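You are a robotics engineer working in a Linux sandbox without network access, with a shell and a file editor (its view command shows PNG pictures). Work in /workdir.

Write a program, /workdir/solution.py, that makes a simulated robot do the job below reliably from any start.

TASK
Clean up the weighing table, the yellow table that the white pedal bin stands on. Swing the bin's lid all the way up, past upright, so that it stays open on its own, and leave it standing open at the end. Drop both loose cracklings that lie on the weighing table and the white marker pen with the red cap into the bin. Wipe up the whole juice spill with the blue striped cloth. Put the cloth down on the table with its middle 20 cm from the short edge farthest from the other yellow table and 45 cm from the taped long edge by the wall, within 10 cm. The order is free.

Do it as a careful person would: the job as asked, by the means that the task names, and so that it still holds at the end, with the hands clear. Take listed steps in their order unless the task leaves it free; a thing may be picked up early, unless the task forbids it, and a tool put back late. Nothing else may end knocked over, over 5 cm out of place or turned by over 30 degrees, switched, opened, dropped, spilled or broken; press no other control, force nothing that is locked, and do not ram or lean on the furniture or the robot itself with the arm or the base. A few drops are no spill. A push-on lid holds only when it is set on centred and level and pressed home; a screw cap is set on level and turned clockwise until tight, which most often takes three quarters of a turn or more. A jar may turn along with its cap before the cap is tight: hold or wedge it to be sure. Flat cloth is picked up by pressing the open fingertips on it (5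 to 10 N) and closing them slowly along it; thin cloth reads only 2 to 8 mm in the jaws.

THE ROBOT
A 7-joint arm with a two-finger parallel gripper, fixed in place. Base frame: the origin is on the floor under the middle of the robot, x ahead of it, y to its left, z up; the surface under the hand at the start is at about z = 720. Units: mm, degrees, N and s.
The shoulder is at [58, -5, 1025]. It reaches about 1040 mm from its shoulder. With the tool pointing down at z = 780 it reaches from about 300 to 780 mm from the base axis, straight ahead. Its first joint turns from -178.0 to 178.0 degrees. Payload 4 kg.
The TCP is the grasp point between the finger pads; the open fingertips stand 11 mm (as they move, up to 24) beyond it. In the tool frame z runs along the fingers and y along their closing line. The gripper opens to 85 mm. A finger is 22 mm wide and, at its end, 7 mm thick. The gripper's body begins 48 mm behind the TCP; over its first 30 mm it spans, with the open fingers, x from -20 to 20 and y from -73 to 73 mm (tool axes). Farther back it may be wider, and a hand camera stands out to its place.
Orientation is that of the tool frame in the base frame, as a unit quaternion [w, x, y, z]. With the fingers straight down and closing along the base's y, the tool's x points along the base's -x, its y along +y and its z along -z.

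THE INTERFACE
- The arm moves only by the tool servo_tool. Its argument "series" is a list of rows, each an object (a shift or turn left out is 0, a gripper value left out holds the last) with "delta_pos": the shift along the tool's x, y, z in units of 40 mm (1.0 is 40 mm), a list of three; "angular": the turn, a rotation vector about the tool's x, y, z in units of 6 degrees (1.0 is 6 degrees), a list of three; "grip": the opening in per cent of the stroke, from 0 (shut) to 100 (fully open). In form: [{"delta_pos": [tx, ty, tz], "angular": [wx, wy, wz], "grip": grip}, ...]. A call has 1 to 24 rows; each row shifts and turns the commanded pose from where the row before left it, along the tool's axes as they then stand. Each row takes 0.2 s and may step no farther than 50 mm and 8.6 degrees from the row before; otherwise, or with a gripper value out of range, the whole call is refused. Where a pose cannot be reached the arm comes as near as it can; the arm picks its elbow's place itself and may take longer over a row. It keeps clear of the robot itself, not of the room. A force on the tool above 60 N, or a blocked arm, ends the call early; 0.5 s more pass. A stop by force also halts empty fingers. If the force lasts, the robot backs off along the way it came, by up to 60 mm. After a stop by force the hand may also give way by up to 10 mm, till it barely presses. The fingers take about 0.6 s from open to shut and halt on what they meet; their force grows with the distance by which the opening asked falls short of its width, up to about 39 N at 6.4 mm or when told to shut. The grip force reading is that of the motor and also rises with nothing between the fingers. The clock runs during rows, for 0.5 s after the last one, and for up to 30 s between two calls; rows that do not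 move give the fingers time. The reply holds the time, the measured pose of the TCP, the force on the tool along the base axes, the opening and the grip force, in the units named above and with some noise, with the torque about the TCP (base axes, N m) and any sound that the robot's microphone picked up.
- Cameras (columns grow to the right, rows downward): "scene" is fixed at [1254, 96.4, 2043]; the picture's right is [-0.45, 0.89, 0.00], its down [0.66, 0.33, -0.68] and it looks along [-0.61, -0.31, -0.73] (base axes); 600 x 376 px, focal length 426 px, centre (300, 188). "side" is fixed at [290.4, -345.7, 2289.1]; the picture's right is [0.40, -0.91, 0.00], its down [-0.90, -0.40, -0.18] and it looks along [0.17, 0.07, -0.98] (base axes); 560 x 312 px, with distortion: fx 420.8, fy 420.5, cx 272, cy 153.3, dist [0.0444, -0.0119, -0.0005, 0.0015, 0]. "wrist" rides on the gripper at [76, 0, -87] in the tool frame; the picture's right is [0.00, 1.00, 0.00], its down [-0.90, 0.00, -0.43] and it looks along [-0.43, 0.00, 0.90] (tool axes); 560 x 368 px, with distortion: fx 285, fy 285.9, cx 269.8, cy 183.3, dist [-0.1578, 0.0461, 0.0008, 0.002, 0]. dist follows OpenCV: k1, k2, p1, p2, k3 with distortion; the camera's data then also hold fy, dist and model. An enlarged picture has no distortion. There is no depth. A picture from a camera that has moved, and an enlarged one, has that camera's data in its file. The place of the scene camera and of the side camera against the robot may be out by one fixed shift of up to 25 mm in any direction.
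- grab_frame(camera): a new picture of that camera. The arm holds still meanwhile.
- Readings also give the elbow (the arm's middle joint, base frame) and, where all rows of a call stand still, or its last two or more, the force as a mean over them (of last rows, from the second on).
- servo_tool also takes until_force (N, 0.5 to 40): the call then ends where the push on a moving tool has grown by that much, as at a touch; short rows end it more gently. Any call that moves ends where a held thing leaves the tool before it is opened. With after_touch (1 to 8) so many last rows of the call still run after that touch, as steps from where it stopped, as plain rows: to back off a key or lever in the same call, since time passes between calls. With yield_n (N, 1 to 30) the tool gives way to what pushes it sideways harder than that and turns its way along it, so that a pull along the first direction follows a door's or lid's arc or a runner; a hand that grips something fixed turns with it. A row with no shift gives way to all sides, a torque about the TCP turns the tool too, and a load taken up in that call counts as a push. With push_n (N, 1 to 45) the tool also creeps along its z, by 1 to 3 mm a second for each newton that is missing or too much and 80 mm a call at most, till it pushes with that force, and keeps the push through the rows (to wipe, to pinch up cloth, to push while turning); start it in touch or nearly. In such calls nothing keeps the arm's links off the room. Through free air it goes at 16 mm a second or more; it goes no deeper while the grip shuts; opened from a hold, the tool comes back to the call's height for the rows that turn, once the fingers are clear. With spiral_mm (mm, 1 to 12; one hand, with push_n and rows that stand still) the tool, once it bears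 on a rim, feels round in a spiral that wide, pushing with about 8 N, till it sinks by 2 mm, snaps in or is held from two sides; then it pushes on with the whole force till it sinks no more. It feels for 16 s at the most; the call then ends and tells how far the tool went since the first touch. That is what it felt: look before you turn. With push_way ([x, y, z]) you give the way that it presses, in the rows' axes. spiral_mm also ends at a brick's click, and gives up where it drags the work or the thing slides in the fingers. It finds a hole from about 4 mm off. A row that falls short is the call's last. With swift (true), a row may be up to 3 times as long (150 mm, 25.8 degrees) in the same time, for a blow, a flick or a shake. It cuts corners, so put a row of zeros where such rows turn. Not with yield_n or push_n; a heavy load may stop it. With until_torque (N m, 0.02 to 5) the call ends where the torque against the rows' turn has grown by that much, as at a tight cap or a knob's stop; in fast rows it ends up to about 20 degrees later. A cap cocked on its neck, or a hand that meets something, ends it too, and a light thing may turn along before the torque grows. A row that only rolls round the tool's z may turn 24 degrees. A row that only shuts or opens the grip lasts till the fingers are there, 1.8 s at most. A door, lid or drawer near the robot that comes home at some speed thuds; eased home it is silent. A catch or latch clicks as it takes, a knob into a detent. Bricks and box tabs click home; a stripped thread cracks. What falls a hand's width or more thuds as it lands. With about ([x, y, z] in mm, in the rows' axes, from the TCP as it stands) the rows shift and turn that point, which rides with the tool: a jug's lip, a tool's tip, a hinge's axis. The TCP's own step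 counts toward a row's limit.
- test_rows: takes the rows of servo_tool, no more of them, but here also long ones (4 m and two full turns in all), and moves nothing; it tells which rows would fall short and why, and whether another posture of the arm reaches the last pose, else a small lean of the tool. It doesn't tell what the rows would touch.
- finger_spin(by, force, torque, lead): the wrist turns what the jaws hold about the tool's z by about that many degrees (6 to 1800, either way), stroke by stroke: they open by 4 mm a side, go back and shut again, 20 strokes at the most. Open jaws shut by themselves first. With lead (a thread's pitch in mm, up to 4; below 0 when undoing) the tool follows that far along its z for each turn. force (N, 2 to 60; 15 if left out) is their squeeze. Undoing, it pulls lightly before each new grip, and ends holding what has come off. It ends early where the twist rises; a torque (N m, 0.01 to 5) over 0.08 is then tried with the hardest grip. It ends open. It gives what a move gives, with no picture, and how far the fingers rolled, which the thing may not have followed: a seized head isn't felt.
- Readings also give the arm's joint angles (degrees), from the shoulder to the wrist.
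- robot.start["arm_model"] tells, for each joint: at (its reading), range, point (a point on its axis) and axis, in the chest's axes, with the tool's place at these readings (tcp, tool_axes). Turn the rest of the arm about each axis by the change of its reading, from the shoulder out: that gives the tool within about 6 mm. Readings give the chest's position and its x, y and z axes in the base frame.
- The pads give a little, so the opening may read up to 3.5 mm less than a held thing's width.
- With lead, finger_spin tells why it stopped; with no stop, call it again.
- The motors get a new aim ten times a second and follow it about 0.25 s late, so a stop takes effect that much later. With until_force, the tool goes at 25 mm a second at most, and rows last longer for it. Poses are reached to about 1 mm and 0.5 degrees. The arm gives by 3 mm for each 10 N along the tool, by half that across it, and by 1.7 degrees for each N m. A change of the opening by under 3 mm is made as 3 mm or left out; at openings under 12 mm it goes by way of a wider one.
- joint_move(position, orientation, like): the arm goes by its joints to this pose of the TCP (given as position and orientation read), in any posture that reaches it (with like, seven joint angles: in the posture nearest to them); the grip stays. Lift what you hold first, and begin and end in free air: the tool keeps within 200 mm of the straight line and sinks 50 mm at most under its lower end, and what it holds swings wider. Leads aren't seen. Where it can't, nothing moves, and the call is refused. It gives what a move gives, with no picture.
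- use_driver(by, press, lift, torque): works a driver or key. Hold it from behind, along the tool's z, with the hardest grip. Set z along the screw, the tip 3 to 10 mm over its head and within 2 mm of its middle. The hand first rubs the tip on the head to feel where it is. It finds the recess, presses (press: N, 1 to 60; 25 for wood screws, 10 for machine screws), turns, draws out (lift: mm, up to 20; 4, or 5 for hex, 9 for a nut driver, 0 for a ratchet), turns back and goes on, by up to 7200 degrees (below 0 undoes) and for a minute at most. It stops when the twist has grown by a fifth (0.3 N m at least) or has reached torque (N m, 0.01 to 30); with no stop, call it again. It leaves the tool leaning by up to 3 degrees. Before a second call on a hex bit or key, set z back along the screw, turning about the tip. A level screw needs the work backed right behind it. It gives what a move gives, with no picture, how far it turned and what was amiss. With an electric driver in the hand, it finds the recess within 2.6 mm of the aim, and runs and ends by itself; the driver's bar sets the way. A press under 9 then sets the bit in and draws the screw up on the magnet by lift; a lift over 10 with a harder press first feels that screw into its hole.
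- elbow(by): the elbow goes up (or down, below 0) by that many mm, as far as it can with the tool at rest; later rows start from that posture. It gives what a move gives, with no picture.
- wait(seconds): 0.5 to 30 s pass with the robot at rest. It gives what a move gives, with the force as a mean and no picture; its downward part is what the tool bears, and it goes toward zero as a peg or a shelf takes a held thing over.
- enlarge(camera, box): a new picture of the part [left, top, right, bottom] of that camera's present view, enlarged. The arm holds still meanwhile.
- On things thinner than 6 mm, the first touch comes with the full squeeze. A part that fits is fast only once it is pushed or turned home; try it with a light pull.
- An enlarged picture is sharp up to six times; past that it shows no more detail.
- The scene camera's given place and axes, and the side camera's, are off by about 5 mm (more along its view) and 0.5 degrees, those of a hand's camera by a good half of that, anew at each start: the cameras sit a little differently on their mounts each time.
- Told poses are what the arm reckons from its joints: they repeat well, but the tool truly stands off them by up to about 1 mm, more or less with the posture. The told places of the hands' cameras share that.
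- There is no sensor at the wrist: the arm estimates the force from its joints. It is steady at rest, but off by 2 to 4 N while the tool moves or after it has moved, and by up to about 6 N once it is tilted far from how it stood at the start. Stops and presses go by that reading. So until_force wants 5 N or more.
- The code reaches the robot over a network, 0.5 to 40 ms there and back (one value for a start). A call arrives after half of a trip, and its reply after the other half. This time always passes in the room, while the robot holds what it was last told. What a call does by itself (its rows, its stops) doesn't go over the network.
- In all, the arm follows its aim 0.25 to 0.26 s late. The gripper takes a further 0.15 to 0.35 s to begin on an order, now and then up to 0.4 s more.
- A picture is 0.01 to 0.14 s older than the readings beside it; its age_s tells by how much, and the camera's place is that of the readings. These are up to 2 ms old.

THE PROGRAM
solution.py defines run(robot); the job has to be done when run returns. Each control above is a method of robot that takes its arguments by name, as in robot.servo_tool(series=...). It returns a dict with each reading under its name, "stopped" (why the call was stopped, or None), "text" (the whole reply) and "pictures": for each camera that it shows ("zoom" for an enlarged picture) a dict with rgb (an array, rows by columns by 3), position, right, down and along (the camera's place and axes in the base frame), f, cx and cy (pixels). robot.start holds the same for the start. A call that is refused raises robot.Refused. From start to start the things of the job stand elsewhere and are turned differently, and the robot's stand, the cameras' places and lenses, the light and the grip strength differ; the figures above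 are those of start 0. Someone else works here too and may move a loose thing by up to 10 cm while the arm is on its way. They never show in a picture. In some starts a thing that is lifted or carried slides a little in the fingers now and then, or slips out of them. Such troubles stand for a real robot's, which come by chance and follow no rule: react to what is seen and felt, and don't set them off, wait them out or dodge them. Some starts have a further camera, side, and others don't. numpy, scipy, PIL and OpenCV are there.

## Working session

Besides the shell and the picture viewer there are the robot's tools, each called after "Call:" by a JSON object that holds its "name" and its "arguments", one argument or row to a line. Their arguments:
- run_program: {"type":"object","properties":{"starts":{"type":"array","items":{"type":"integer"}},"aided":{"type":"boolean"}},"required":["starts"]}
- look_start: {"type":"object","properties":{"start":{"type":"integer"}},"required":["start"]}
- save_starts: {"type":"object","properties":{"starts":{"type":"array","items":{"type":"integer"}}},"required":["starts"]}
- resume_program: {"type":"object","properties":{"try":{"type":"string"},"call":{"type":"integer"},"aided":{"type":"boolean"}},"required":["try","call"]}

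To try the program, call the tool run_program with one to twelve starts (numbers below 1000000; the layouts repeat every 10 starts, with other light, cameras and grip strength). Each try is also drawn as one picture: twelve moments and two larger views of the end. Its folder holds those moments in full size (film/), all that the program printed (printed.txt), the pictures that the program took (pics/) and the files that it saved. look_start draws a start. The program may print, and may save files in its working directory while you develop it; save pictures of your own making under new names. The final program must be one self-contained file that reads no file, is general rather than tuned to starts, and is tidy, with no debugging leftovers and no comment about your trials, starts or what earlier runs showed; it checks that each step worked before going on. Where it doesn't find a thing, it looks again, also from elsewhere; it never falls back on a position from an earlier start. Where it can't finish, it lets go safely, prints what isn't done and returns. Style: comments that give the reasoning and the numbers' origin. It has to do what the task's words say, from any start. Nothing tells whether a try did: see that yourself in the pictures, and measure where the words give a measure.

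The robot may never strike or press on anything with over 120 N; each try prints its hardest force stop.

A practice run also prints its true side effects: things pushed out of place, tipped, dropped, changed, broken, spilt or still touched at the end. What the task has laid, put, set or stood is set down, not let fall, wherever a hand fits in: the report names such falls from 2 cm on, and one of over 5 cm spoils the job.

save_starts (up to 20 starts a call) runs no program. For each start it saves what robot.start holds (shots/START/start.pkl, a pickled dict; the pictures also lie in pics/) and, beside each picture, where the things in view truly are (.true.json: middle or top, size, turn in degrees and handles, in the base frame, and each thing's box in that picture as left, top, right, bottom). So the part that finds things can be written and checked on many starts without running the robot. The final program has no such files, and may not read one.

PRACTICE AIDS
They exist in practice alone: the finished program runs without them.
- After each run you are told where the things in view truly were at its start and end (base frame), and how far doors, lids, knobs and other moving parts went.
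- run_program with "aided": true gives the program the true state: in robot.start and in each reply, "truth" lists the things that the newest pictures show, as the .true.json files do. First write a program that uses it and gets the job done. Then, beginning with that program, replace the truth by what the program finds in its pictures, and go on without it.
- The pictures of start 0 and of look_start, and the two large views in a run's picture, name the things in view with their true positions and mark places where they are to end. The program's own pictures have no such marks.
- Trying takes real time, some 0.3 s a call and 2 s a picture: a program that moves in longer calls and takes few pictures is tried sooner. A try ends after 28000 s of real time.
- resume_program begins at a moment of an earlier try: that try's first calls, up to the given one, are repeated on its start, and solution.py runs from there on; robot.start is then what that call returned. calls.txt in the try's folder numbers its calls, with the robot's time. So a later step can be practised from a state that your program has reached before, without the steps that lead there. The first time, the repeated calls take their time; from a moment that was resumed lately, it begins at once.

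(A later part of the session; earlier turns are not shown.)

```bash
cd /workdir && sed -n 1,420p src/d_job.py
```

```text
# ---------------------------------------------------------------- the job

OVER_BIN = RIM_Z - TABLE_Z + 85.0  # a gap that clears the rim even if the pen swings down by half its length
REACH = 900.0  # from the shoulder; beyond it the hand would lean too far to grasp things off the table


class Job:
    """The steps, and what has been found and done so far."""

    def __init__(self, robot):
        self.robot = robot
        self.arm = Arm(robot)
        self.survey_views = []
        self.table = self.bin = self.goal = self.puddle = None
        self.lid_open = False
        self.hints = {CRACKLING: [], MARKER: []}  # places that are worth a close look
        self.binned = {CRACKLING: 0, MARKER: 0}
        self.vain_searches = 0
        self.cloth_place = None
        self.cloth_hang = None  # how far it hangs below the fingers while it is held
        self.cloth_set_down = False
        self.wet = np.empty((0, 3))  # all the points where juice has been seen
        self.wipe_way = self.clutter = None
        self.clean_passes = 0

    def attempt(self, what, step, tries):
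        """Do a step, and again from a free hand if it fails. Tell whether it was done."""
        for _ in range(tries):
            try:
                step()
                return True
            except (Failure, self.robot.Refused) as reason:
                print(f"{what}: {reason}")
                self.let_go()
        return False

    def let_go(self):
        """Set down whatever is in the hand and get clear of the table."""
        arm = self.arm
        try:
            if self.table is not None and arm.opening > 1.5 and arm.reply["grasp_force"] > 5.0:
                place = at_height(arm.tips, TABLE_Z)
                if self.table.inset(place) < 10.0 or self.bin.clearance(place) < 120.0:
                    place = self.lift_place()
                self.travel(arm.pose_over(place, max(arm.tips[2] - TABLE_Z, 40.0)))
                self.travel(arm.pose_over(place, 40.0), step=20.0)
                arm.shift(-UP * 38.0, step=4.0, until_force=7.0)
                arm.grip(60.0)
            if arm.tips[2] < TABLE_Z + 100.0:
                arm.shift(UP * 100.0, step=20.0)
        except (Failure, self.robot.Refused) as reason:
            print(f"getting clear: {reason}")
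        self.cloth_hang = None

    # -- moving and looking

    def room(self, poses):
        """The hand's least distance from the bin in these poses."""
        return min(self.bin.clearance(position + HAND_OUTLINE @ axes.T).min() for position, axes in poses)

    def travel(self, goal, **options):
        """Go to a pose: directly, else by a curve away from the bin, else over the
        bin, else between it and the base."""
        arm = self.arm
        if arm.reply["grasp_force"] < 5.0:
            arm.raise_elbow()
        start = (arm.position, arm.axes)
        direct = arm.arc(start, goal)
        position, axes = direct[(len(direct) - 1) // 2]
        aside = position + level(heading_of(position - self.bin.middle)) * 70.0
        curve, over, inside = [(aside, axes)] if arm.reaches(aside, axes) else [], [], []
        for position, axes in (start, goal):
            bearing, height = arm.bearing(position), max(position[2], TABLE_Z + OVER_BIN + 25.0)
            over.append((arm.polar(bearing, min(arm.radius(position), 500.0), height), axes))
            inside.append((arm.polar(bearing, 330.0, max(position[2], TABLE_Z + 100.0)), tool_axes(bearing, 0.0)))
        routes = []
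        for by_way_of in ([], curve, over, inside):
            stops = [start, *by_way_of, goal]
            routes.append([pose for leg in zip(stops, stops[1:]) for pose in arm.arc(*leg)])
        enough = min(self.room([start, goal]) - 3.0, 35.0)
        route = max(routes, key=lambda route: min(self.room(route), max(enough, 20.0)))
        if self.room(route) < min(self.room([start]), 0.0):
            raise OutOfReach("the bin is in the way")
        arm.move(route, **options)

    def look_at(self, place):
        """A wide picture round a place on the table, from above the bin's height."""
        arm = self.arm
        radius = np.clip(arm.radius(place) - 60.0, 340.0, 500.0)
        # The camera is then 550 mm up and 45 mm farther out, and looks back by 25
        # degrees; the place is to show 12 degrees off its axis, away from the fingers.
        lean = max(13.0 + np.degrees(np.arctan2(arm.radius(place) - radius - 45.0, 550.0)), 0.0)
        self.travel((arm.polar(arm.bearing(place), radius, TABLE_Z + 450.0), tool_axes(arm.bearing(place), lean)),
                    opening=STROKE)
        return arm.look()

    def places_to_search(self):
        """Places that cover the part of the table in reach, the nearest to the hand first."""
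        table = self.table
        places = [table.point(along, across)
                  for along in np.linspace(table.ends[0] + 130.0, table.ends[1] - 130.0, 5)
                  for across in np.linspace(table.sides[0] + 110.0, table.sides[1] - 130.0, 3)]
        return sorted((place for place in places if self.arm.radius(place) < REACH and self.bin.clearance(place) > 0),
                      key=lambda place: level_distance(place, self.arm.position))

    # -- the survey

    def survey(self):
        """Find the table and the bin, and note where the loose things seem to be."""
        arm = self.arm
        fixed = [View(self.robot.grab_frame(camera=name)["pictures"][name])
                 for name in ("scene", "side") if name in self.robot.start["pictures"]]
        grid = Grid(arm.shoulder, 950.0, 10.0)
        cover = yellow_cover(fixed + [arm.look()] + self.survey_views, grid)
        bearings = [60.0, 0.0, -60.0]
        if cover is not None:
            bearings = np.percentile([arm.bearing(point) for point in grid.points[cover]], [90, 55, 20])
        for bearing in sorted(bearings, key=lambda value: abs(value - arm.bearing(arm.position))):
            # Both poses are 200 mm above the bin: one sees the near side of the table, one the far side.
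            for radius, z, lean in ((400.0, RIM_Z + 225.0, 15.0), (450.0, RIM_Z + 265.0, 40.0)):
                arm.square_up(arm.polar(bearing, radius, z), tool_axes(bearing, lean))
                self.survey_views.append(arm.look())
        views = self.survey_views
        self.table = Table(views + fixed)
        middle = spot_bin(views + fixed, self.table)
        if middle is None:
            raise Failure("the bin was not found")
        self.bin = Bin(middle, -level(arm.bearing(middle)))

        grid = Grid(self.table.point(self.table.ends.mean(), self.table.sides.mean()), 750.0, 2.0)
        for kind, hints in self.hints.items():
            sightings = [sighting for view in views for sighting in find_things(kind, view, grid, self.table)]
            for sighting in sorted(sightings, key=lambda sighting: -sighting.score):
                if all(level_distance(sighting.place, hint) > kind.width for hint in hints):
                    hints.append(sighting.place)
        cloths = [cloth for view in views if (cloth := find_cloth(view, grid, self.table)) is not None]
        if cloths:
            self.cloth_place = grid.points[max(cloths, key=np.sum)].mean(axis=0)
        puddle = find_puddle(views, grid, self.table)
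        if puddle is not None:
            self.wet = grid.points[puddle]
            self.puddle = self.wet.mean(axis=0)

    def find_goal(self):
        """Work out the cloth's goal, looking past the table's ends for the other table if need be."""
        arm, table = self.arm, self.table
        ends = sorted((table.point(end, table.sides.mean()) for end in table.ends), key=arm.radius)
        self.goal = table.cloth_goal(self.survey_views)
        while self.goal is None:
            if not ends:
                raise Failure("the other yellow table was not seen")
            bearing = arm.bearing(ends.pop())
            arm.square_up(arm.polar(bearing, 480.0, RIM_Z + 265.0), tool_axes(bearing, 52.0))
            self.goal = table.cloth_goal([arm.look()])

    def calibrate(self):
        """Measure how far the hand camera is off its stated place.

        The error turns with the hand, so between two looks half a turn apart the
        puddle, which nobody can move, seems to shift by twice the error.
        """
        if self.puddle is None:
            self.locate_puddle()
        grid = Grid(self.puddle, 120.0, 0.75)
        places = []
        for roll in (90.0, -90.0):
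            self.travel(self.arm.pose_over(self.puddle, 130.0, roll), opening=STROKE)
            puddle = find_puddle([self.arm.look()], grid, self.table)
            if puddle is None:
                raise Failure("the puddle did not show from close by")
            places.append(grid.points[puddle].mean(axis=0))
        error = (places[1] - places[0]) / 2
        if np.linalg.norm(error) > 12.0:
            raise Failure("the two looks at the puddle disagree")
        self.arm.camera_error += self.arm.axes.T @ error

    # -- the lid

    def measure_bin(self):
        """Find the lid's middle and its tab from above."""
        arm, middle = self.arm, self.bin.middle
        views = []
        # The lid's outline is true only from straight above; the second look is
        # from nearer the robot, which shifts the background behind the tab.
        for back, lean in ((105.0, 33.0), (190.0, 40.0)):
            bearing = arm.bearing(middle)
            self.travel((arm.polar(bearing, arm.radius(middle) - back, HINGE_Z + 205.0), tool_axes(bearing, lean)),
                        opening=STROKE)
            views.append(arm.look())
        middle = fit_lid(views[0], middle)
        front = None if middle is None else find_tab(views, middle)
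        if front is None:
            self.survey_views = []
            self.survey()
            raise Failure("the lid or its tab did not show from above")
        self.bin = Bin(middle, front)

    def lid_pose(self, angle, radius, below):
        """The shut fingertips' upper corner `radius` from the hinge and `below` the lid's underside.

        The fingers point 42 degrees forward at first, as more would fold the arm
        up, and rise with the lid so that the wrist stays in reach.
        """
        to_tab, outward = self.bin.lid_axes(angle)
        corner = self.bin.hinge + to_tab * radius - outward * below
        bearing = self.arm.bearing(corner)
        heading = bearing + np.clip(wrapped(heading_of(-self.bin.front) - bearing), -15.0, 15.0)
        axes = tool_axes(heading, 42.0 + 0.28 * max(angle, 0.0))
        return corner - axes @ [11.0, 0.0, tip_reach(0.0)], axes

    def open_lid(self):
        """Hook the shut fingertips under the tab and take it round the hinge."""
        arm = self.arm
        self.measure_bin()
        edge = 2 * BIN_RADIUS
        position, axes = self.lid_pose(0.0, edge + 70.0, 28.0)
        arm.square_up(position + UP * 150.0, axes)
        arm.move([(position, axes)], step=25.0, opening=0.0)
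        if not self.bin.tab_in_place(arm.look()):
            arm.shift(UP * 150.0)
            raise Failure("the tab is no longer where it was seen")
        # The corner stays 8 mm off the bin's wall until it is above the rim, then
        # goes in under the lid. The lid is top-heavy from about 85 degrees and
        # settles by itself; pushing it against its stop would rock the bin.
        touched = arm.move([self.lid_pose(0.0, edge + 8.0, 28.0)], step=5.0, until_force=7.0)
        if touched:
            arm.move([(position, axes), (position + UP * 150.0, axes)])
            raise Failure("the fingers met something in front of the tab")
        angles = np.r_[np.arange(0.0, 84.0, 3.5), np.linspace(84.0, LID_STOP - 1.5, 7)]
        arm.move([self.lid_pose(angle, np.interp(angle, [4.0, 25.0], [edge + 8.0, edge - 5.0]), 0.0)
                  for angle in angles], step=17.0)
        arm.wait(1.0)
        self.check_lid()

    def check_lid(self):
        """Stand back and see that the lid stays open without the hand."""
        arm, middle = self.arm, self.bin.middle
        pose = (arm.polar(arm.bearing(middle), arm.radius(middle) - 170.0, RIM_Z + 220.0),
                tool_axes(arm.bearing(middle), 52.0))
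        if self.room([(arm.position, arm.axes)]) < 35.0:
            arm.move([pose], step=25.0)
        else:
            self.travel(pose)
        arm.wait(1.0)
        self.lid_open = self.bin.stands_open(arm.look())
        if not self.lid_open:
            raise Failure("the lid does not stand open")

    # -- the cracklings and the marker

    def hand_choices(self, place, gaps, headings):
        """Tool axes with which the hand can come straight down on a place, clear of
        the bin, its camera towards one of these headings.

        Where it has to lean, it may do so about its closing line, which keeps the
        fingertips level, or straight from the base, or towards the bin.
        """
        arm, choices = self.arm, []
        bearing = arm.bearing(place)
        for heading in headings:
            if abs(wrapped(heading - bearing)) > 135.0:  # the last joint's range, with a margin
                continue
            for towards in (heading, bearing, heading_of(self.bin.middle - place)):
                for lean in LEANS:
                    axes = tool_axes(towards, lean, towards - heading)
                    poses = [(tcp_over(place, axes, 0.0, gap), axes) for gap in gaps]
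                    if all(arm.reaches(*pose) for pose in poses) and self.room(poses) > 10.0:
                        choices.append(axes)
                        break
        if not choices:
            raise OutOfReach("the hand cannot get at the place")
        return choices

    def upright_hand(self, place, gaps):
        """The most upright of the choices, rolled no more than it has to be."""
        headings = self.arm.bearing(place) + np.array([0.0, 45.0, -45.0, 90.0, -90.0])
        return min(self.hand_choices(place, gaps, headings), key=lambda axes: round(axes[2, 2], 2))

    def look_closely(self, kind, place):
        """The thing of this kind nearest to a place, as far off as someone may have
        moved it: the picture, the thing's long axis and the points that it covers."""
        if self.arm.radius(place) > REACH:
            return None
        try:
            axes = self.upright_hand(place, [150.0])
        except OutOfReach:
            return None
        self.travel((tcp_over(place, axes, 0.0, 150.0), axes), opening=STROKE)
        view = self.arm.look()
        for sighting in sorted(find_things(kind, view, Grid(place, 210.0, 1.0), self.table),
                               key=lambda sighting: level_distance(sighting.place, place)):
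            if kind is MARKER:
                return view, sighting.axis, marker_outline(sighting)
            outline = crackling_outline(view, sighting.place)
            widths = [np.ptp(outline @ level(heading)) for heading in range(0, 180, 15)]
            if min(widths) > CRACKLING.width - 11.0 and max(widths) < CRACKLING.width + 12.0:
                return view, None, outline
        return None

    def search(self, kind):
        """Look closely where such a thing was last seen, or else all over the table."""
        hints, places = self.hints[kind], self.places_to_search()
        while hints or places:
            if hints:
                place = hints.pop(0)
                found = self.look_closely(kind, place)
                if found and level_distance(found[2].mean(axis=0), place) > 40.0:  # too oblique to measure
                    found = self.look_closely(kind, found[2].mean(axis=0))
                if found:
                    return found
            else:
                place = places.pop(0)
                seen = find_things(kind, self.look_at(place), Grid(place, 330.0, 1.5), self.table)
                hints.extend(sighting.place for sighting in seen[:3])
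        return None

    def plan_grasp(self, kind, view, axis, outline):
        """The tool axes and the place for the fingers that leave them the most room
        from the table's rim and from other things, and give the surest hold."""
        middle = outline.mean(axis=0)
        grid = Grid(middle, 90.0, 1.0)
        top = view.from_above(grid)
        if kind is MARKER:
            headings, slides = heading_of(axis) + np.array([0.0, 180.0]), (0.0, -12.0, 12.0, -24.0, 24.0)
        else:
            headings, slides = heading_of(self.table.across) + np.arange(0.0, 360.0, 6.0), (0.0, -3.0, 3.0)
        own = grid.distance_to(grid.mask_of(outline)) < 6.0
        # The wooden border is flat and harmless, but on the robot's side it has a raised rim.
        flat_border = ((self.table.inset(grid.points) < TABLE_BORDER) & ~top.red & (top.r < 0.8 * top.light)
                       & (grid.points @ self.table.across > self.table.sides[0] + TABLE_BORDER))
        taken = grid.opened(top.shown & ~top.yellow & ~own & ~flat_border, 5.0)
        free = grid.distance_to(taken) - 2.0 * np.minimum(grid.distance_to(~taken), 8.0)
        pads = np.array([[x, side * (kind.opening / 2 + y), 0.0]
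                         for x in (-11.0, 0.0, 11.0) for y in (-2.0, 8.0) for side in (-1, 1)])

        def merit(choice):
            axes, offset = choice
            room = np.minimum(grid.sample(free, middle + offset + pads @ axes.T), 7.0)
            # A pad that ends high above the table misses the thing's widest part,
            # and a crackling gripped from corner to corner rolls out.
            pad_height = 11.0 * abs(axes[2, 0]) + kind.opening * abs(axes[2, 1])
            width = np.mean([np.ptp(outline @ level(heading_of(axes[:, 1]) + skew)) for skew in (-10.0, 0.0, 10.0)])
            facing_out = axes[:, 0] @ level(self.arm.bearing(middle))
            return (room.min() + room.mean() - pad_height - 1.5 * width + 0.5 * facing_out
                    - 0.2 * np.linalg.norm(offset))

        axes, offset = max(((axes, level(heading_of(axes[:, 0])) * slide)
                            for axes in self.hand_choices(middle, [0.0, 60.0], headings) for slide in slides),
                           key=merit)
        return axes, middle + offset

    def pick(self, kind, view, axis, outline):
        arm = self.arm
        axes, place = self.plan_grasp(kind, view, axis, outline)
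        self.hints[kind].insert(0, place)
        self.travel((tcp_over(place, axes, 0.0, 70.0), axes))
        arm.move([(tcp_over(place, axes, kind.opening, kind.height + 8.0), axes)], step=15.0, opening=kind.opening)
        # A last look, in case someone has moved it meanwhile.
        grid = Grid(place, 80.0, 1.0)
        top = arm.look().from_above(grid, TABLE_Z + kind.height / 2)
        own = grid.mask_of(outline) & top.shown
        if (own & top.yellow).sum() > 0.6 * own.sum():
            raise Failure("it is no longer where it was seen")
        arm.touch_down(kind.height + 18.0)
        # The cloth and the pouches are 3 mm thick; more means that a finger sits on something.
        surface = arm.position[2] - tcp_over(place, axes, arm.opening, 0.0)[2]
        if surface > 6.0:
            raise Failure("a finger came down on top of something")
        # The tips reach farther as they close. They are to end right on the bare
        # table, but clear of a cloth or pouch, which they might nip.
        around = (level_distance(grid.points, place) < kind.opening) & top.shown & ~own
        bare = (around & top.warm).sum() > 0.6 * around.sum()
        arm.move([(tcp_over(place, axes, kind.width - 3.0, 0.0 if bare else surface + 0.3), axes)])
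        arm.grip(kind.width + 4.0)
        if not arm.squeeze():
            arm.grip(kind.opening)
            raise Failure("the fingers did not close on it")
        arm.shift(UP * 45.0, step=12.0)
        self.require_hold()

    def require_hold(self):
        """A thing that has shifted in the fingers is gripped afresh."""
        if not self.arm.squeeze():
            raise Failure("it slipped out of the fingers")

    def lift_place(self):
        """Where to rise beside the bin: far from the edges, so that a thing that
        slips from up there stays on the table."""
        ring = [self.bin.middle + level(angle) * (BIN_RADIUS + 140.0) for angle in range(0, 360, 10)]
        limit = max(580.0, min(self.arm.radius(place) for place in ring))
        return max((place for place in ring if self.arm.radius(place) <= limit), key=self.table.inset)

    def carry_to_bin(self):
        """Carry low over the table, rise only beside the bin, and go over its mouth."""
        arm, beside = self.arm, self.lift_place()
        for place, gap in ((beside, 50.0), (beside, OVER_BIN), (self.bin.middle, OVER_BIN)):
            self.travel(arm.pose_over(place, gap), step=28.0)
            self.require_hold()

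    def one_more_in_bin(self, kind):
        self.travel(self.arm.pose_over(self.bin.middle, OVER_BIN), opening=STROKE)
        return count_in_bin(kind, self.arm.look(), self.bin.middle) > self.binned[kind]

    def drop_in(self, kind):
        arm = self.arm
        if not self.bin.mouth_is_dark(arm.look()):
            raise Failure("the bin's open mouth is not under the hand")
        above = (arm.position, arm.axes)
        arm.shift(UP * (RIM_Z - 10.0 - arm.tips[2]), step=25.0)
        arm.grip(65.0, step=20.0)
        heard = "thud" in arm.reply["text"]
        arm.move([above], opening=STROKE)
        if not heard and not self.one_more_in_bin(kind):
            raise Failure("it was neither heard to land nor seen in the bin")

    def bin_one(self, kind):
        """Get one more thing of this kind into the bin."""
        hints = self.hints[kind]
        if hints and self.bin.clearance(hints[0]) < 30.0 and self.one_more_in_bin(kind):
```

```bash
cd /workdir && sed -n 421,900p src/d_job.py
```

```text
            hints.pop(0)  # it slipped out of the fingers over the mouth
        elif found := self.search(kind):
            self.pick(kind, *found)
            try:
                self.carry_to_bin()
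                self.drop_in(kind)
            finally:
                hints[0] = at_height(self.arm.tips, TABLE_Z)
            hints.pop(0)
        elif not self.one_more_in_bin(kind):
            self.vain_searches += 1
            raise Failure("it was found neither on the table nor in the bin")
        self.binned[kind] += 1

    def bin_all(self):
        """A thing that fails waits its turn again: another may have been in the fingers' way."""
        waiting = [kind for kind, count in self.binned.items() for _ in range(kind.count - count)]
        for _ in range(14):
            if not (waiting and self.lid_open):
                return
            kind = waiting.pop(0)
            if not self.attempt(kind.name, lambda: self.bin_one(kind), 1) and self.vain_searches < 3:
                waiting.append(kind)

    # -- the cloth and the juice

    def locate_puddle(self):
        """Look for the puddle; return the picture that shows it."""
        for place in ([] if self.puddle is None else [self.puddle]) + self.places_to_search():
            view, grid = self.look_at(place), Grid(place, 400.0, 2.0)
            puddle = find_puddle([view], grid, self.table)
            if puddle is not None:
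                self.puddle = grid.points[puddle].mean(axis=0)
                # What was seen of it before counts too, as the cloth may have been moved over a part.
                self.wet = np.vstack([self.wet[level_distance(self.wet, self.puddle) < 100.0], grid.points[puddle]])
                return view
        raise Failure("the juice was not found")

    def locate_cloth(self):
        """Look for the cloth until it lies in the middle of the view; return a grid and its cells."""
        places = ([] if self.cloth_place is None else [self.cloth_place]) + self.places_to_search()
        for _ in range(len(places) + 2):
            if not places:
                break
            place = places.pop(0)
            grid = Grid(place, 400.0, 2.0)
            cloth = find_cloth(self.look_at(place), grid, self.table)
            if cloth is not None:
                self.cloth_place = grid.points[cloth].mean(axis=0)
                if level_distance(self.cloth_place, place) < 60.0:
                    return grid, cloth
                places.insert(0, self.cloth_place)
        raise Failure("the cloth was not found")

    def pinch_cloth(self, grid, cloth):
        """Pinch the cloth by its middle, from where it hangs shortest; return that spot."""
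        arm = self.arm
        # Beyond 650 mm the hand could not press straight down.
        merit = grid.distance_to(~cloth) - 0.2 * level_distance(grid.points, self.cloth_place)
        merit = np.minimum(merit, np.maximum(merit - 2.0 * (arm.radius(grid.points) - 650.0), 50.0))
        spot = grid.points[cloth][np.argmax(merit[cloth])]
        axes = self.upright_hand(spot, [0.0, 100.0])
        self.travel((tcp_over(spot, axes, STROKE, 100.0), axes))
        top = arm.look().from_above(grid)
        now, before = cloth_mask(top, grid) & (self.table.inset(grid.points) > 0), cloth & top.shown
        if (now & before).sum() < 0.65 * (now | before).sum():
            raise Failure("the cloth is no longer where it was seen")
        arm.move([(tcp_over(spot, axes, STROKE, 25.0), axes)], step=20.0)
        arm.touch_down(35.0)
        self.cloth_set_down = False
        arm.grip(0.0, step=5.0, push_n=7.0)
        self.require_cloth()
        return spot

    def take_cloth(self):
        arm = self.arm
        grid, cloth = self.locate_cloth()
        spot = self.pinch_cloth(grid, cloth)
        # Lying open, it will hang as far as its farthest corner; of a heap that is not known.
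        lies_open = grid.area(cloth) > 0.75 * CLOTH_SIDE ** 2
        hang = level_distance(grid.points[cloth], spot).max() if lies_open else CLOTH_SIDE
        arm.move([arm.pose_over(spot, hang)], step=18.0)
        self.require_cloth()
        self.cloth_hang = hang

    def require_cloth(self):
        self.cloth_place = at_height(self.arm.tips, TABLE_Z)
        if self.arm.opening < 1.5:
            raise Failure("the cloth is not in the fingers")

    def plan_wipe(self):
        """Choose the way in which to work across the puddle.

        The cloth would catch a pouch and carry it off. Trailed behind the fingers
        it reaches 200 mm back and 100 mm to either side, but only 25 mm ahead.
        """
        view = self.locate_puddle()
        grid = Grid(self.puddle, 400.0, 2.0)
        clutter = find_clutter([view], grid, self.table)
        clutter |= find_clutter(self.survey_views, grid, self.table) & ~view.from_above(grid).shown
        self.clutter = grid.points[clutter]
        cost = 30.0 * np.exp(-grid.distance_to(clutter) / 12.0) + (self.table.inset(grid.points) < 0)

        def swept_cost(way):
            side = np.cross(UP, way)
            ahead, beside = grid.points @ way, grid.points @ side
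            return cost[(ahead > (self.wet @ way).min() - 200.0) & (ahead < (self.wet @ way).max() + 35.0)
                        & (beside > (self.wet @ side).min() - 100.0) & (beside < (self.wet @ side).max() + 100.0)].sum()

        self.wipe_way = min((level(heading) for heading in range(0, 360, 5)), key=swept_cost)

    def wipe_once(self):
        """Lay the cloth down trailing, press it to and fro across the wet place
        while advancing, then slide it back and lift it."""
        arm, way = self.arm, self.wipe_way
        side = np.cross(UP, way)
        ahead, beside = (self.wet - self.puddle) @ way, (self.wet - self.puddle) @ side
        # The cloth begins behind the leading finger, so the strokes go on 12 mm
        # past the juice, but end 40 mm short of anything that lies there.
        in_lane = np.abs((self.clutter - self.puddle) @ side) < np.abs(beside).max() + 100.0
        obstacles = (self.clutter[in_lane] - self.puddle) @ way
        last = np.clip(obstacles[obstacles > 0].min(initial=np.inf) - 40.0, ahead.max() - 5.0, ahead.max() + 12.0)
        # The fingertips press a strip 22 mm wide, so strokes 16 mm apart overlap.
        lines = np.linspace(ahead.min(), last, int((last - ahead.min()) / 16.0) + 2)
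        corners = [self.puddle + way * line + side * end for i, line in enumerate(lines)
                   for end in (beside.min(), beside.max())[::(-1) ** i]]
        behind = self.puddle + way * (ahead.min() - 145.0)
        lean = max((arm.least_lean(corner, 0.0) for corner in corners), key=abs)
        roll = (arm.bearing(self.puddle) - heading_of(side) + 90.0) % 180.0 - 90.0  # the jaws close along the way
        axes = tool_axes(arm.bearing(self.puddle), lean, roll)

        def pose(place, gap):
            return tcp_over(place, axes, 0.0, gap), axes

        if self.room([pose(place, 0.0) for place in [behind, *corners]]) < 10.0:
            raise OutOfReach("the bin is in the way")
        self.travel(pose(behind, self.cloth_hang), step=22.0)
        arm.move([pose(behind, 150.0), pose(self.puddle + way * ahead.min(), 18.0)], step=20.0)
        arm.touch_down(28.0)
        gap = arm.position[2] - pose(self.puddle, 0.0)[0][2]
        arm.move([pose(corner, gap) for corner in corners], step=17.0, push_n=7.0)
        # Its stiff folds swing forward as it rises, so it stays down until it is well away.
        arm.move([pose(corners[-1] - way * 10.0, gap + 6.0), pose(behind, gap + 8.0), pose(behind, self.cloth_hang)],
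                 step=20.0)
        self.require_cloth()

    def juice_left(self):
        """The points of juice that show round the wiped place, with the cloth held aside."""
        grid = Grid(self.puddle, level_distance(self.wet, self.puddle).max() + 45.0, 0.7)
        region = ((grid.distance_to(grid.mask_of(self.wet)) < 45.0)
                  & (grid.distance_to(grid.mask_of(self.clutter)) > 25.0)
                  & (self.table.inset(grid.points) > TABLE_BORDER))
        return grid.points[find_wet(self.arm.look_enlarged(grid.points[region]), grid) & region]

    def wipe(self):
        """Wipe until no juice shows, and once more for the film that is too thin to see."""
        if self.wipe_way is None:
            self.plan_wipe()
        self.take_cloth()
        for _ in range(7):
            self.wipe_once()
            left = self.juice_left()
            self.wet = np.vstack([self.wet, left])
            self.clean_passes = 0 if len(left) else self.clean_passes + 1
            if self.clean_passes == 2:
                return
        raise Failure("juice still shows on the table")

    def set_cloth_down(self, place):
        arm = self.arm
        arm.move([arm.pose_over(place, 30.0)], step=15.0)
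        arm.shift(-UP * 22.0, step=4.0, until_force=7.0)
        self.require_cloth()
        arm.grip(70.0, step=12.0)
        self.cloth_hang, self.cloth_set_down = None, True
        arm.shift(UP * 150.0, step=15.0)

    def put_cloth_down(self):
        """Lower the hanging cloth straight onto the goal, so that it heaps up round
        the fingers. If it sinks to one side, take hold of the heap and move it over."""
        arm = self.arm
        if self.goal is None:
            raise Failure("its place is unknown")
        if self.cloth_hang is None and not self.cloth_set_down:
            self.take_cloth()
        if self.cloth_hang is not None:
            self.travel(arm.pose_over(self.goal, self.cloth_hang), step=22.0)
            self.set_cloth_down(self.goal)
        for _ in range(4):
            grid, cloth = self.locate_cloth()
            miss = self.goal - self.cloth_place
            if np.linalg.norm(miss) < GOAL_TOLERANCE:
                return
            spot = self.pinch_cloth(grid, cloth)
            arm.move([arm.pose_over(spot, 40.0)], step=15.0)
            self.set_cloth_down(spot + miss + unit(miss) * 20.0)  # its folds draw out before it follows
        raise Failure("the cloth does not come to lie in its place")

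    def do(self):
        """Do what can be done, and return what is left undone."""
        if not self.attempt("survey", self.survey, 2):
            return ["the whole job, as the table or the bin was not found"]
        self.attempt("cloth's goal", self.find_goal, 1)
        self.attempt("hand camera", self.calibrate, 2)
        self.attempt("lid", self.open_lid, 3)
        self.bin_all()
        undone = [] if self.attempt("wiping", self.wipe, 6) else ["the juice is not wiped up"]
        placed = self.attempt("cloth", self.put_cloth_down, 4)
        self.bin_all()  # what is still missing may have lain under the cloth or in the juice
        undone += [f"{kind.count - count} {kind.name} not in the bin"
                   for kind, count in self.binned.items() if count < kind.count]
        if not self.attempt("lid", self.check_lid, 1):
            undone.append("the lid does not stand open")
        if not (placed and self.attempt("cloth", self.put_cloth_down, 2)):
            undone.append("the cloth is not in its place")
        return undone


def run(robot):
    undone = Job(robot).do()
    print("Not done: " + "; ".join(undone) if undone else "Done.")
```

```bash
cd /workdir && cat dev/newf.py dev/t17.py dev/drops.py dev/trace.py dev/build.sh dev/ed.py dev/nocloth.py
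```

```text
def newf(view, grid, table):
    top = view.from_above(grid, TABLE_Z + CRACKLING.height / 2)
    def mean(image, diameter):
        disc = grid.disc(diameter).astype(np.float32)
        return cv2.filter2D(image.astype(np.float32), -1, disc / disc.sum())
    def tone(diameter):
        r, g, b = (mean(channel, diameter) + 2.0 for channel in (top.r, top.g, top.b))
        return np.dstack([np.log(r) / 0.4, g / r / 0.07, b / r / 0.15])
    inner, outer = tone(16.0), tone(6.0)
    diffs = []
    for angle in range(0, 360, 30):
        dx, dy = np.rint(level(angle)[:2] * 22.0 / grid.cell).astype(int)
        diffs.append(np.linalg.norm(inner - np.roll(outer, (dy, dx), (0, 1)), axis=-1))
    contrast = np.sort(diffs, axis=0)[:2].mean(axis=0)
    tan = top.warm & ~top.red & (top.blueness > 0.22) & (top.redness > 0.06)
    score = contrast * (mean(tan, 20.0) > 0.85) * (mean(top.shown, 44.0) > 0.9) * (table.inset(grid.points) > -10.0)
    score *= inner[..., 2] * 0.15 < 0.6
    found = []
    for blob in grid.blobs(grid.closed(score > 0.8, 8.0), 12.0):
        found.append(Sighting(np.average(grid.points[blob], axis=0, weights=score[blob]), None, float(score[blob].max())))
    return found
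from wb import *
import pickle,collections
from multiprocessing import Pool
cv2.setNumThreads(1)
data,tabs=pickle.load(open('dev/lab.pkl','rb'))
exec(open('dev/newf.py').read())
def one(d):
    kind,p,g,pts,pl=d; v=wv(p,g); t=tabs[startof(p)%10]; b=Bin(at_height(BINS[startof(p)%10],720),level(90 if startof(p)%10 in (3,6) else 135))
    grid=Grid(t.point(t.ends.mean(),t.sides.mean()),750.,2.) if kind=='survey' else Grid(pl,330,1.5) if kind=='hardw' else Grid(pl,210,1.)
    out=[]
    for fn in ([newf] if len(sys.argv)<2 else [find_cracklings]):
        ss=[s for s in fn(v,grid,t) if level_distance(s.place,[58,0,0])<900 and b.clearance(s.place)>0]
        tg=[q for q in (pts if pl is None else [pl]) if v.project(Grid(q,20,20).points)[1].all()]
        hit=[max([s.score for s in ss if level_distance(s.place,q)<20],default=0) for q in tg]
        fp=[s for s in ss if min(level_distance(s.place,q) for q in pts)>20]
    return kind,p,g,tg,hit,fp
R=Pool(2).map(one,data)
for k in ('survey','close','hardc','hardw'):
    h=np.array([x for r in R if r[0]==k for x in r[4]]); fp=np.array([s.score for r in R if r[0]==k for s in r[5]])
    print(k,'n',len(h),'miss',(h==0).sum(),'scores',np.percentile(h[h>0],[0,10,50])*10,'fp',len(fp),np.sort(fp)[::-1][:8]*10)
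def tile(p,g,pl,txt):
    t=wv(p,g).from_above(Grid(pl,50,1.),726); im=np.dstack([t.b,t.g,t.r]).astype(np.uint8)[::-1].copy(); cv2.putText(im,txt,(1,9),0,0.33,(0,0,255)); return im
T=[tile(r[1],r[2],q,'M%d %s'%(startof(r[1]),r[1][-13:-10])) for r in R[::-1] for q,h in zip(r[3],r[4]) if h==0 and not (r[0]=='hardw' and q[1]==-751)][:30]
T+=[tile(p,g,s.place,'%s %.1f %d %s'%(k[0],s.score,startof(p),p[-13:-10])) for k,p,g,s in sorted([(r[0],r[1],r[2],s) for r in R for s in r[5]],key=lambda x:-x[3].score-9*(x[0] in('close','hardc')))][:30]
T+=[np.zeros_like(T[0])]*(-len(T)%15); cv2.imwrite('pics/k.png',np.vstack([np.hstack(T[i:i+15]) for i in range(0,len(T),15)]))
_cb=Job.carry_to_bin
def _cb2(self):
    arm=self.arm
    if not hasattr(self,'_rng'):
        self._rng=np.random.default_rng(int(self.robot.start['pictures']['wrist']['rgb'].sum())); self._todo=list(self._rng.permutation(['puddle','rim','rim']))
    if not self._todo: return _cb(self)
    what=self._todo.pop(0); rng=self._rng
    if what=='puddle':
        self.travel(arm.pose_over(self.puddle+level(rng.uniform(0,360))*rng.uniform(0,40),45.)); 
    else:
        b=self.lift_place()
        for place,gap in ((b,50.),(b,OVER_BIN),(self.bin.middle+unit(b-self.bin.middle)*rng.uniform(120,165),OVER_BIN)): self.travel(arm.pose_over(place,gap),step=28.)
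    arm.grip(50.,step=30.); arm.wait(1.0)
    t=self.robot.grab_frame(camera='side').get('truth',[])
    print('DROP',what,arm.tips,[(x['name'][:6],[v for k,v in x.items() if isinstance(v,list)][0]) for x in t if 'crack' in x['name'] or 'marker' in x['name']],file=_log,flush=True)
    raise Failure('test drop')
Job.carry_to_bin=_cb2


# ---- development tracing (not part of the final program)
import time as _time
np.set_printoptions(precision=1, suppress=True, linewidth=200)
_log=open('trace.txt','w')
def _short(v):
    if isinstance(v,Kind): return v.name
    if isinstance(v,Sighting): return 'S(%s,%.2f)'%(v.place[:2],v.score)
    if isinstance(v,np.ndarray): return str(v) if v.size<=3 else ('h%.0f'%heading_of(v[:,0]) if v.shape==(3,3) else 'pts%d%s'%(len(v),v.mean(0)) if v.ndim==2 and v.shape[1]==3 else 'arr')
    if isinstance(v,(tuple,list)): return '('+','.join(_short(x) for x in v[:4])+')'
    if isinstance(v,(int,float,bool,str,np.generic)) or v is None: return str(v)
    return type(v).__name__
def _wrap(cls,name):
    f=getattr(cls,name)
    def g(self,*a,**k):
        arm=self if cls is Arm else self.arm; out='?'
        try:
            r=f(self,*a,**k); out=_short(r); return r
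        except Exception as e:
            out='EXC '+str(e)[:150]; raise
        finally:
            o=arm.reply; x='F %.0f'%o['grasp_force']
            if name=='survey' and self.table: x='goal %s bin %s hints %s cloth %s puddle %s'%(self.goal,self.bin and self.bin.middle,[_short(h) for h in self.hints.values()],self.cloth_place,self.puddle)
            if name=='calibrate': x=arm.camera_error
            if name=='measure_bin': x='%s %.1f'%(self.bin.middle,heading_of(self.bin.front))
            if name=='plan_wipe' and self.wipe_way is not None: x='way %.0f puddle %s n %d'%(heading_of(self.wipe_way),self.puddle,len(self.wet))
            if name=='locate_cloth': x=self.cloth_place
            print('%6.1f %s%s -> %s | tips %s w %.1f q %s %s'%(o['time'],name,_short(a),out,arm.tips,arm.opening,np.rint(o['joint angles']).astype(int),x),file=_log,flush=True)
    setattr(cls,name,g)
for _n in 'survey calibrate measure_bin open_lid check_lid look_closely plan_grasp pick carry_to_bin bin_one one_more_in_bin locate_cloth pinch_cloth set_cloth_down take_cloth plan_wipe wipe_once juice_left put_cloth_down let_go'.split():
    if hasattr(Job,_n): _wrap(Job,_n)
for _n in 'touch_down squeeze'.split(): _wrap(Arm,_n)
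_re=Arm.raise_elbow
def _re2(self):
    t=self.reply['time']; q=np.rint(self.reply['joint angles']).astype(int); e=self.reply['elbow'][2]; p=self.position
    _re(self)
    if self.reply['time']!=t: print('%6.1f elbow %s -> %s z %.0f -> %.0f moved %.1f %s'%(self.reply['time'],q,np.rint(self.reply['joint angles']).astype(int),e,self.reply['elbow'][2],np.linalg.norm(self.position-p),self.reply['stopped']),file=_log,flush=True)
Arm.raise_elbow=_re2
_wrap(Job,'find_goal')
_wo=Job.wipe_once
def _wo2(self):
    arm=self.arm; mv=arm.move; out=[]
    def move(*a,**k):
        r=mv(*a,**k)
        if arm.tips[2]<740:
            grid=Grid(arm.tips,220.,2.); blue=grid.opened(arm.look().from_above(grid).blue,6.)&(self.table.inset(grid.points)>0)
            out.append('%.0f/%.0f'%((arm.tips-self.puddle)@self.wipe_way,((grid.points[blue]-self.puddle)@self.wipe_way).max(initial=-999)))
        return r
    arm.move=move
    try: _wo(self)
    finally:
        del arm.move; print('lead',' '.join(out),file=_log,flush=True)
Job.wipe_once=_wo2
_di=Job.drop_in
def _di2(self,kind):
    _di(self,kind); v=self.arm.look()
    print('count',kind.name,list(self.binned.values()),[count_in_bin(k,v,self.bin.middle) for k in self.binned],file=_log,flush=True)
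Job.drop_in=_di2
cd /workdir; cat src/a_head.py src/b_see.py src/c_arm.py src/d_job.py > dev/sol.py; cat dev/sol.py "$@" > solution.py; python3 -m py_compile solution.py
def sub(path, old, new):
    s=open(path).read()
    assert s.count(old)==1, (path, old[:60], s.count(old))
    open(path,'w').write(s.replace(old,new))
A,B,C,D=['/workdir/src/'+n for n in ('a_head.py','b_see.py','c_arm.py','d_job.py')]
Job.wipe=lambda self:None
Job.put_cloth_down=lambda self:None
```

```bash
cd /workdir && ls runs/023_start1001 runs/023_start1001/pics | head -80; for s in 1001 1002 1003 1005 1009; do echo == $s; cat runs/023_start$s/printed.txt; done
```

```text
runs/023_start1001:
calls.txt
film
film.png
pics
printed.txt
solution.py
trace.txt

runs/023_start1001/pics:
000_scene.json
000_scene.png
000_side.json
000_side.png
000_wrist.json
000_wrist.png
001_scene.json
001_scene.png
002_side.json
002_side.png
003_wrist.json
003_wrist.png
006_wrist.json
006_wrist.png
008_wrist.json
008_wrist.png
010_wrist.json
010_wrist.png
013_wrist.json
013_wrist.png
015_wrist.json
015_wrist.png
017_wrist.json
017_wrist.png
020_wrist.json
020_wrist.png
023_wrist.json
023_wrist.png
027_wrist.json
027_wrist.png
029_wrist.json
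029_wrist.png
032_wrist.json
032_wrist.png
042_wrist.json
042_wrist.png
045_wrist.json
045_wrist.png
048_wrist.json
048_wrist.png
062_side.json
062_side.png
065_wrist.json
065_wrist.png
067_wrist.json
067_wrist.png
071_wrist.json
071_wrist.png
087_side.json
087_side.png
090_wrist.json
090_wrist.png
093_wrist.json
093_wrist.png
109_side.json
109_side.png
111_wrist.json
111_wrist.png
115_wrist.json
115_wrist.png
117_wrist.json
117_wrist.png
120_wrist.json
120_wrist.png
125_wrist.json
125_wrist.png
129_wrist.json
129_wrist.png
143_wrist.json
143_wrist.png
== 1001
crackling: test drop
crackling: test drop
marker: test drop
crackling: a finger came down on top of something
crackling: stopped in row 3: the held thing left the tool; the commanded pose is now the measured one
crackling: a finger came down on top of something
crackling: a finger came down on top of something
crackling: a finger came down on top of something
crackling: a finger came down on top of something
crackling: a finger came down on top of something
crackling: a finger came down on top of something
crackling: a finger came down on top of something
crackling: a finger came down on top of something
crackling: a finger came down on top of something
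crackling: a finger came down on top of something
crackling: a finger came down on top of something
crackling: a finger came down on top of something
crackling: a finger came down on top of something
crackling: a finger came down on top of something
crackling: a finger came down on top of something
crackling: a finger came down on top of something
crackling: a finger came down on top of something
crackling: a finger came down on top of something
crackling: a finger came down on top of something
crackling: a finger came down on top of something
crackling: a finger came down on top of something
crackling: a finger came down on top of something
Not done: 2 crackling not in the bin
== 1002
crackling: stopped in row 3: the held thing left the tool; the commanded pose is now the measured one
crackling: stopped in row 4: the held thing left the tool; the commanded pose is now the measured one
marker: test drop
crackling: test drop
crackling: test drop
crackling: it was found neither on the table nor in the bin
crackling: it was found neither on the table nor in the bin
crackling: it was found neither on the table nor in the bin
crackling: it was found neither on the table nor in the bin
Not done: 1 crackling not in the bin
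== 1003
crackling: test drop
crackling: test drop
marker: test drop
crackling: it was found neither on the table nor in the bin
crackling: it was found neither on the table nor in the bin
Done.
== 1005
crackling: test drop
crackling: test drop
marker: it is no longer where it was seen
crackling: test drop
crackling: stopped in row 3: the held thing left the tool; the commanded pose is now the measured one
crackling: a finger came down on top of something
crackling: a finger came down on top of something
crackling: a finger came down on top of something
crackling: a finger came down on top of something
crackling: the arm fell short of its aim
crackling: the arm fell short of its aim
crackling: a finger came down on top of something
crackling: it was found neither on the table nor in the bin
crackling: it was found neither on the table nor in the bin
crackling: it was found neither on the table nor in the bin
Not done: 1 crackling not in the bin
== 1009
crackling: test drop
crackling: stopped in row 3: the held thing left the tool; the commanded pose is now the measured one
marker: test drop
crackling: test drop
Done.
```

```bash
cd /workdir && grep -n "DROP\|plan_grasp\|touch_down" runs/023_start1001/trace.txt | cut -c1-260 | head -30; ls runs/023_start1001/pics/*.png | sed -n 28,60p | xargs -n1 basename | tr '\n' ' '; cat dev/sheet.py dev/state.py dev/wb.py
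```

```text
9:  63.6 plan_grasp(crackling,View,None,pts2089[336.  41. 720.]) -> (h18,[336.  41. 720.]) | tips [339.5  40.8 883.8] w 85.3 q [ -3  11 -13 128   4  42  -4] F 0
10:  68.3 touch_down(31.0) -> None | tips [336.5  40.7 721.1] w 50.4 q [  6  36  -3 138  17   6  -7] F 0
14:DROP puddle [403.6 -81.8 768.4] [('pork c', [416.0, -87.0, 727.0]), ('pork c', [335.0, -190.0, 726.0]), ('marker', [390.0, 120.0, 729.0])]
19:  85.1 plan_grasp(crackling,View,None,pts2188[ 336.  -188.6  720. ]) -> (h-36,[ 336.  -188.6  720. ]) | tips [ 334.7 -190.7  883.6] w 84.8 q [-33  16   2 120  -1  44   1] F 0
20:  89.7 touch_down(31.0) -> None | tips [ 335.9 -189.5  720.8] w 50.0 q [-34  38   1 128  -3  14   2] F 0
24:DROP rim [ 551.1 -371.7 1156.4] [('pork c', [416.0, -87.0, 727.0]), ('pork c', [487.0, -371.0, 729.0]), ('marker', [390.0, 120.0, 729.0])]
28: 114.8 plan_grasp(marker,View,[-1.  0.  0.],pts6000[388.  120.1 720. ]) -> (h-0,[388.  120.1 720. ]) | tips [395.3 125.6 884.9] w 85.3 q [  6  20 -18 115   8  46  -9] F 0
29: 120.5 touch_down(36.0) -> None | tips [388.8 119.9 720.9] w 40.0 q [ 16  39  -5 125  11  17 -30] F 0
33:DROP rim [ 550.2 -395.7 1157.1] [('pork c', [416.0, -87.0, 727.0]), ('pork c', [487.0, -371.0, 729.0]), ('marker', [646.0, -239.0, 730.0])]
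39: 151.9 plan_grasp(crackling,View,None,pts3179[ 486.2 -367.3  720. ]) -> (h-24,[ 488.9 -368.5  720. ]) | tips [ 487.6 -356.2  888.2] w 85.3 q [-40  31 -14 103  45  34  45] F 0
40: 158.3 touch_down(31.0) -> None | tips [ 488.7 -369.3  743.9] w 50.4 q [-53  47  -6 119  32 -21  -7] F 0
45: 162.4 plan_grasp(crackling,View,None,pts1930[ 488.6 -363.8  720. ]) -> (h66,[ 488.6 -363.8  720. ]) | tips [ 486.  -361.7  888. ] w 85.3 q [-15  30  21 109  27  18 -34] F 0
46: 170.2 touch_down(31.0) -> None | tips [ 489.4 -363.3  727.3] w 50.4 q [-34  54 -10  86  43  47  62] F 0
56: 195.8 plan_grasp(marker,View,[-0.8 -0.7  0. ],pts6000[ 647.4 -239.2  720. ]) -> (h41,[ 647.4 -239.2  720. ]) | tips [ 650.5 -237.3  882.5] w 84.8 q [-25  53  -8  52   7  76  -3] F 0
57: 202.5 touch_down(36.0) -> None | tips [ 648.  -239.3  722.1] w 40.0 q [-31  64 -20  60  21  60  52] F 0
69: 241.4 plan_grasp(crackling,View,None,pts1802[ 504.6 -376.2  720. ]) -> (h-36,[ 507. -378.  720.]) | tips [ 502.8 -372.5  890.2] w 85.3 q [ -6  34  30 108  28  17 -38] F 0
70: 247.1 touch_down(31.0) -> None | tips [ 506.4 -378.3  746.8] w 50.4 q [-20  53  32 123  33 -41 -40] F 0
77: 262.6 plan_grasp(crackling,View,None,pts1652[ 503.8 -373.5  720. ]) -> (h-30,[ 503.8 -373.5  720. ]) | tips [ 504.9 -368.8  887.6] w 85.3 q [  15   49   68  108  125  -27 -144] F 0
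79: 269.7 touch_down(31.0) -> None | tips [ 503.7 -372.7  745.2] w 50.4 q [ -75   61  -40  124  166   41 -130] F 0
87: 287.0 plan_grasp(crackling,View,None,pts1677[ 506.  -375.8  720. ]) -> (h-36,[ 508.5 -377.6  720. ]) | tips [ 501.6 -365.3  889. ] w 85.3 q [-39  33 -17 105  65  36 -66] F 0
88: 295.2 touch_down(31.0) -> None | tips [ 509.  -377.   747.1] w 50.4 q [-25  51  24 123  26 -39 -31] F 0
94: 308.7 plan_grasp(crackling,View,None,pts1446[ 506.6 -374.2  720. ]) -> (h-36,[ 509.1 -376.   720. ]) | tips [ 507.6 -370.6  889.4] w 85.3 q [-50  38 -36 103  75  48 -71] F 0
96: 318.4 touch_down(31.0) -> None | tips [ 508.7 -375.7  747. ] w 50.4 q [-48  49  -8 122   0 -33   9] F 0
102: 329.2 plan_grasp(crackling,View,None,pts2122[ 503.3 -376.9  720. ]) -> (h-36,[ 505.7 -378.7  720. ]) | tips [ 507.4 -368.7  888.6] w 85.3 q [-33  33 -10 103  60  34 -62] F 0
103: 337.4 touch_down(31.0) -> None | tips [ 504.6 -378.3  746.6] w 50.4 q [-53  50 -14 122  -5 -33  17] F 0
109: 348.2 plan_grasp(crackling,View,None,pts1599[ 505.6 -374.3  720. ]) -> (h-30,[ 508.2 -375.8  720. ]) | tips [ 503.8 -372.5  889.7] w 85.3 q [-30  32  -5 106  64  31 -68] F 0
110: 355.3 touch_down(31.0) -> None | tips [ 507.7 -375.6  747.9] w 50.4 q [ -89   85  -57  128  175   61 -107] F 1
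118: 373.5 plan_grasp(crackling,View,None,pts1587[ 503.7 -373.   720. ]) -> (h-30,[ 503.7 -373.   720. ]) | tips [ 506.8 -367.5  888.9] w 85.3 q [  16   51   72  106  124  -32 -143] F 0
120: 381.8 touch_down(31.0) -> None | tips [ 503.6 -371.7  744.7] w 50.4 q [ -73   58  -38  122  160   34 -128] F 0
126: 387.9 plan_grasp(crackling,View,None,pts1712[ 503.8 -374.5  720. ]) -> (h-36,[ 503.8 -374.5  720. ]) | tips [ 501.1 -366.6  888.7] w 85.3 q [  12   45   63  107  134  -25 -150] F 0
109_side.png 111_wrist.png 115_wrist.png 117_wrist.png 120_wrist.png 125_wrist.png 129_wrist.png 143_wrist.png 145_wrist.png 147_wrist.png 149_wrist.png 153_wrist.png 166_wrist.png 170_wrist.png 174_wrist.png 176_wrist.png 179_wrist.png 184_wrist.png 188_wrist.png 192_wrist.png 198_wrist.png 201_wrist.png 204_wrist.png 210_wrist.png 212_wrist.png 217_wrist.png 221_wrist.png 223_wrist.png 227_wrist.png 231_wrist.png 233_wrist.png 237_wrist.png 243_wrist.png import sys,cv2,numpy as np,os
def sheet(files,out,cols=3,w=560,h=376):
    ims=[]
    for f in files:
        im=cv2.imread(f); s=min(w/im.shape[1],h/im.shape[0]); im=cv2.resize(im,None,fx=s,fy=s,interpolation=cv2.INTER_AREA)
        c=np.zeros((h,w,3),np.uint8); c[:im.shape[0],:im.shape[1]]=im[:h,:w]
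        cv2.putText(c,'/'.join(f.split('/')[-3:]).replace('pics/','').replace('.png',''),(3,14),0,0.45,(0,0,255),1); ims.append(c)
    while len(ims)%cols: ims.append(ims[0]*0)
    cv2.imwrite(out,np.vstack([np.hstack(ims[i:i+cols]) for i in range(0,len(ims),cols)]))
if __name__=='__main__':
    cols=int(sys.argv[1]); w=int(sys.argv[2]); sheet(sys.argv[3:],'/workdir/pics/s.png',cols,w,int(w*0.66))

# ---- development: rebuild a Job from an earlier try's pictures
import glob as _glob, json as _json, re as _re_
from PIL import Image as _Image
def _load(p, opening=85.0):
    d=_json.load(open(p[:-4]+'.json')); d['rgb']=np.array(_Image.open(p).convert('RGB'))
    return View(d, opening if 'wrist' in p else None)
def restore(robot, folder):
    job=Job(robot)
    pics=sorted(_glob.glob('/workdir/runs/%s/pics/*.png'%folder))
    wr=[p for p in pics if 'wrist' in p][2:8]
    job.survey_views=[_load(p) for p in wr]
    fixed=[_load(p) for p in pics if '000_s' in p]
    job.table=Table(job.survey_views+fixed)
    tr=open('/workdir/runs/%s/trace.txt'%folder).read()
    m=_re_.search(r'measure_bin\(\) -> None.*\] \[(.*)\] (\S+)',tr)
    job.bin=Bin(np.array(m.group(1).split(),float),level(float(m.group(2))))
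    m=_re_.search(r'calibrate\(\) -> None.*\] \[(.*)\]',tr)
    job.arm.camera_error=np.array(m.group(1).split(),float)
    m=_re_.search(r'cloth \[(.*)\] puddle \[(.*)\]',tr)
    job.cloth_place=np.array(m.group(1).split(),float); job.puddle=np.array(m.group(2).split(),float)
    job.goal=job.table.point(job.table.ends[1]-200,job.table.sides[1]-450)
    job.lid_open=True
    return job
def snap(robot, place, half=260, cams=('scene','side')):
    for cam in cams:
        if cam not in robot.start['pictures']: 
            try: pic=robot.grab_frame(camera=cam)['pictures'][cam]
            except Exception: continue
            robot.start['pictures'][cam]=pic
        v=View(robot.start['pictures'][cam])
        px,_=v.project(Grid(place,half,half).points.reshape(-1,3))
        h,w=v.rgb.shape[:2]
        box=np.r_[np.maximum(px.min(0),0),np.minimum(px.max(0),[w,h])].astype(int).tolist()
        robot.enlarge(camera=cam,box=box)
import glob,cv2,numpy as np,re,sys,json,os
sys.path.insert(0,'/workdir/dev')
from lib0 import load
import sol
from sol import *
np.set_printoptions(precision=1,suppress=True,linewidth=170)
CAMAX=np.array([[0,1,0],[-0.9,0,-0.43],[-0.43,0,0.9]]); CAMAX/=np.linalg.norm(CAMAX,axis=1)[:,None]
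def gains(folder):
    d=load(folder+'/pics/000_wrist.png'); v=View(d)
    a=object.__new__(Arm); a.axes=v.axes.T@CAMAX; a.position=v.position-a.axes@[76,0,-87]
    return a._white_balance(v)
def wv(p,g,opening=85.):
    v=View(load(p),opening); v.rgb=np.minimum(np.rint(v.rgb*g),255).astype(np.uint8); return v
BINS={0:(600,-470),1:(550,-520),2:(550,-470),4:(550,-470),8:(550,-470),5:(500,-470),7:(500,-470),9:(500,-470),3:(21,-686),6:(21,-686)}
def startof(f): return int(re.search(r'start(\d+)',f).group(1))
```

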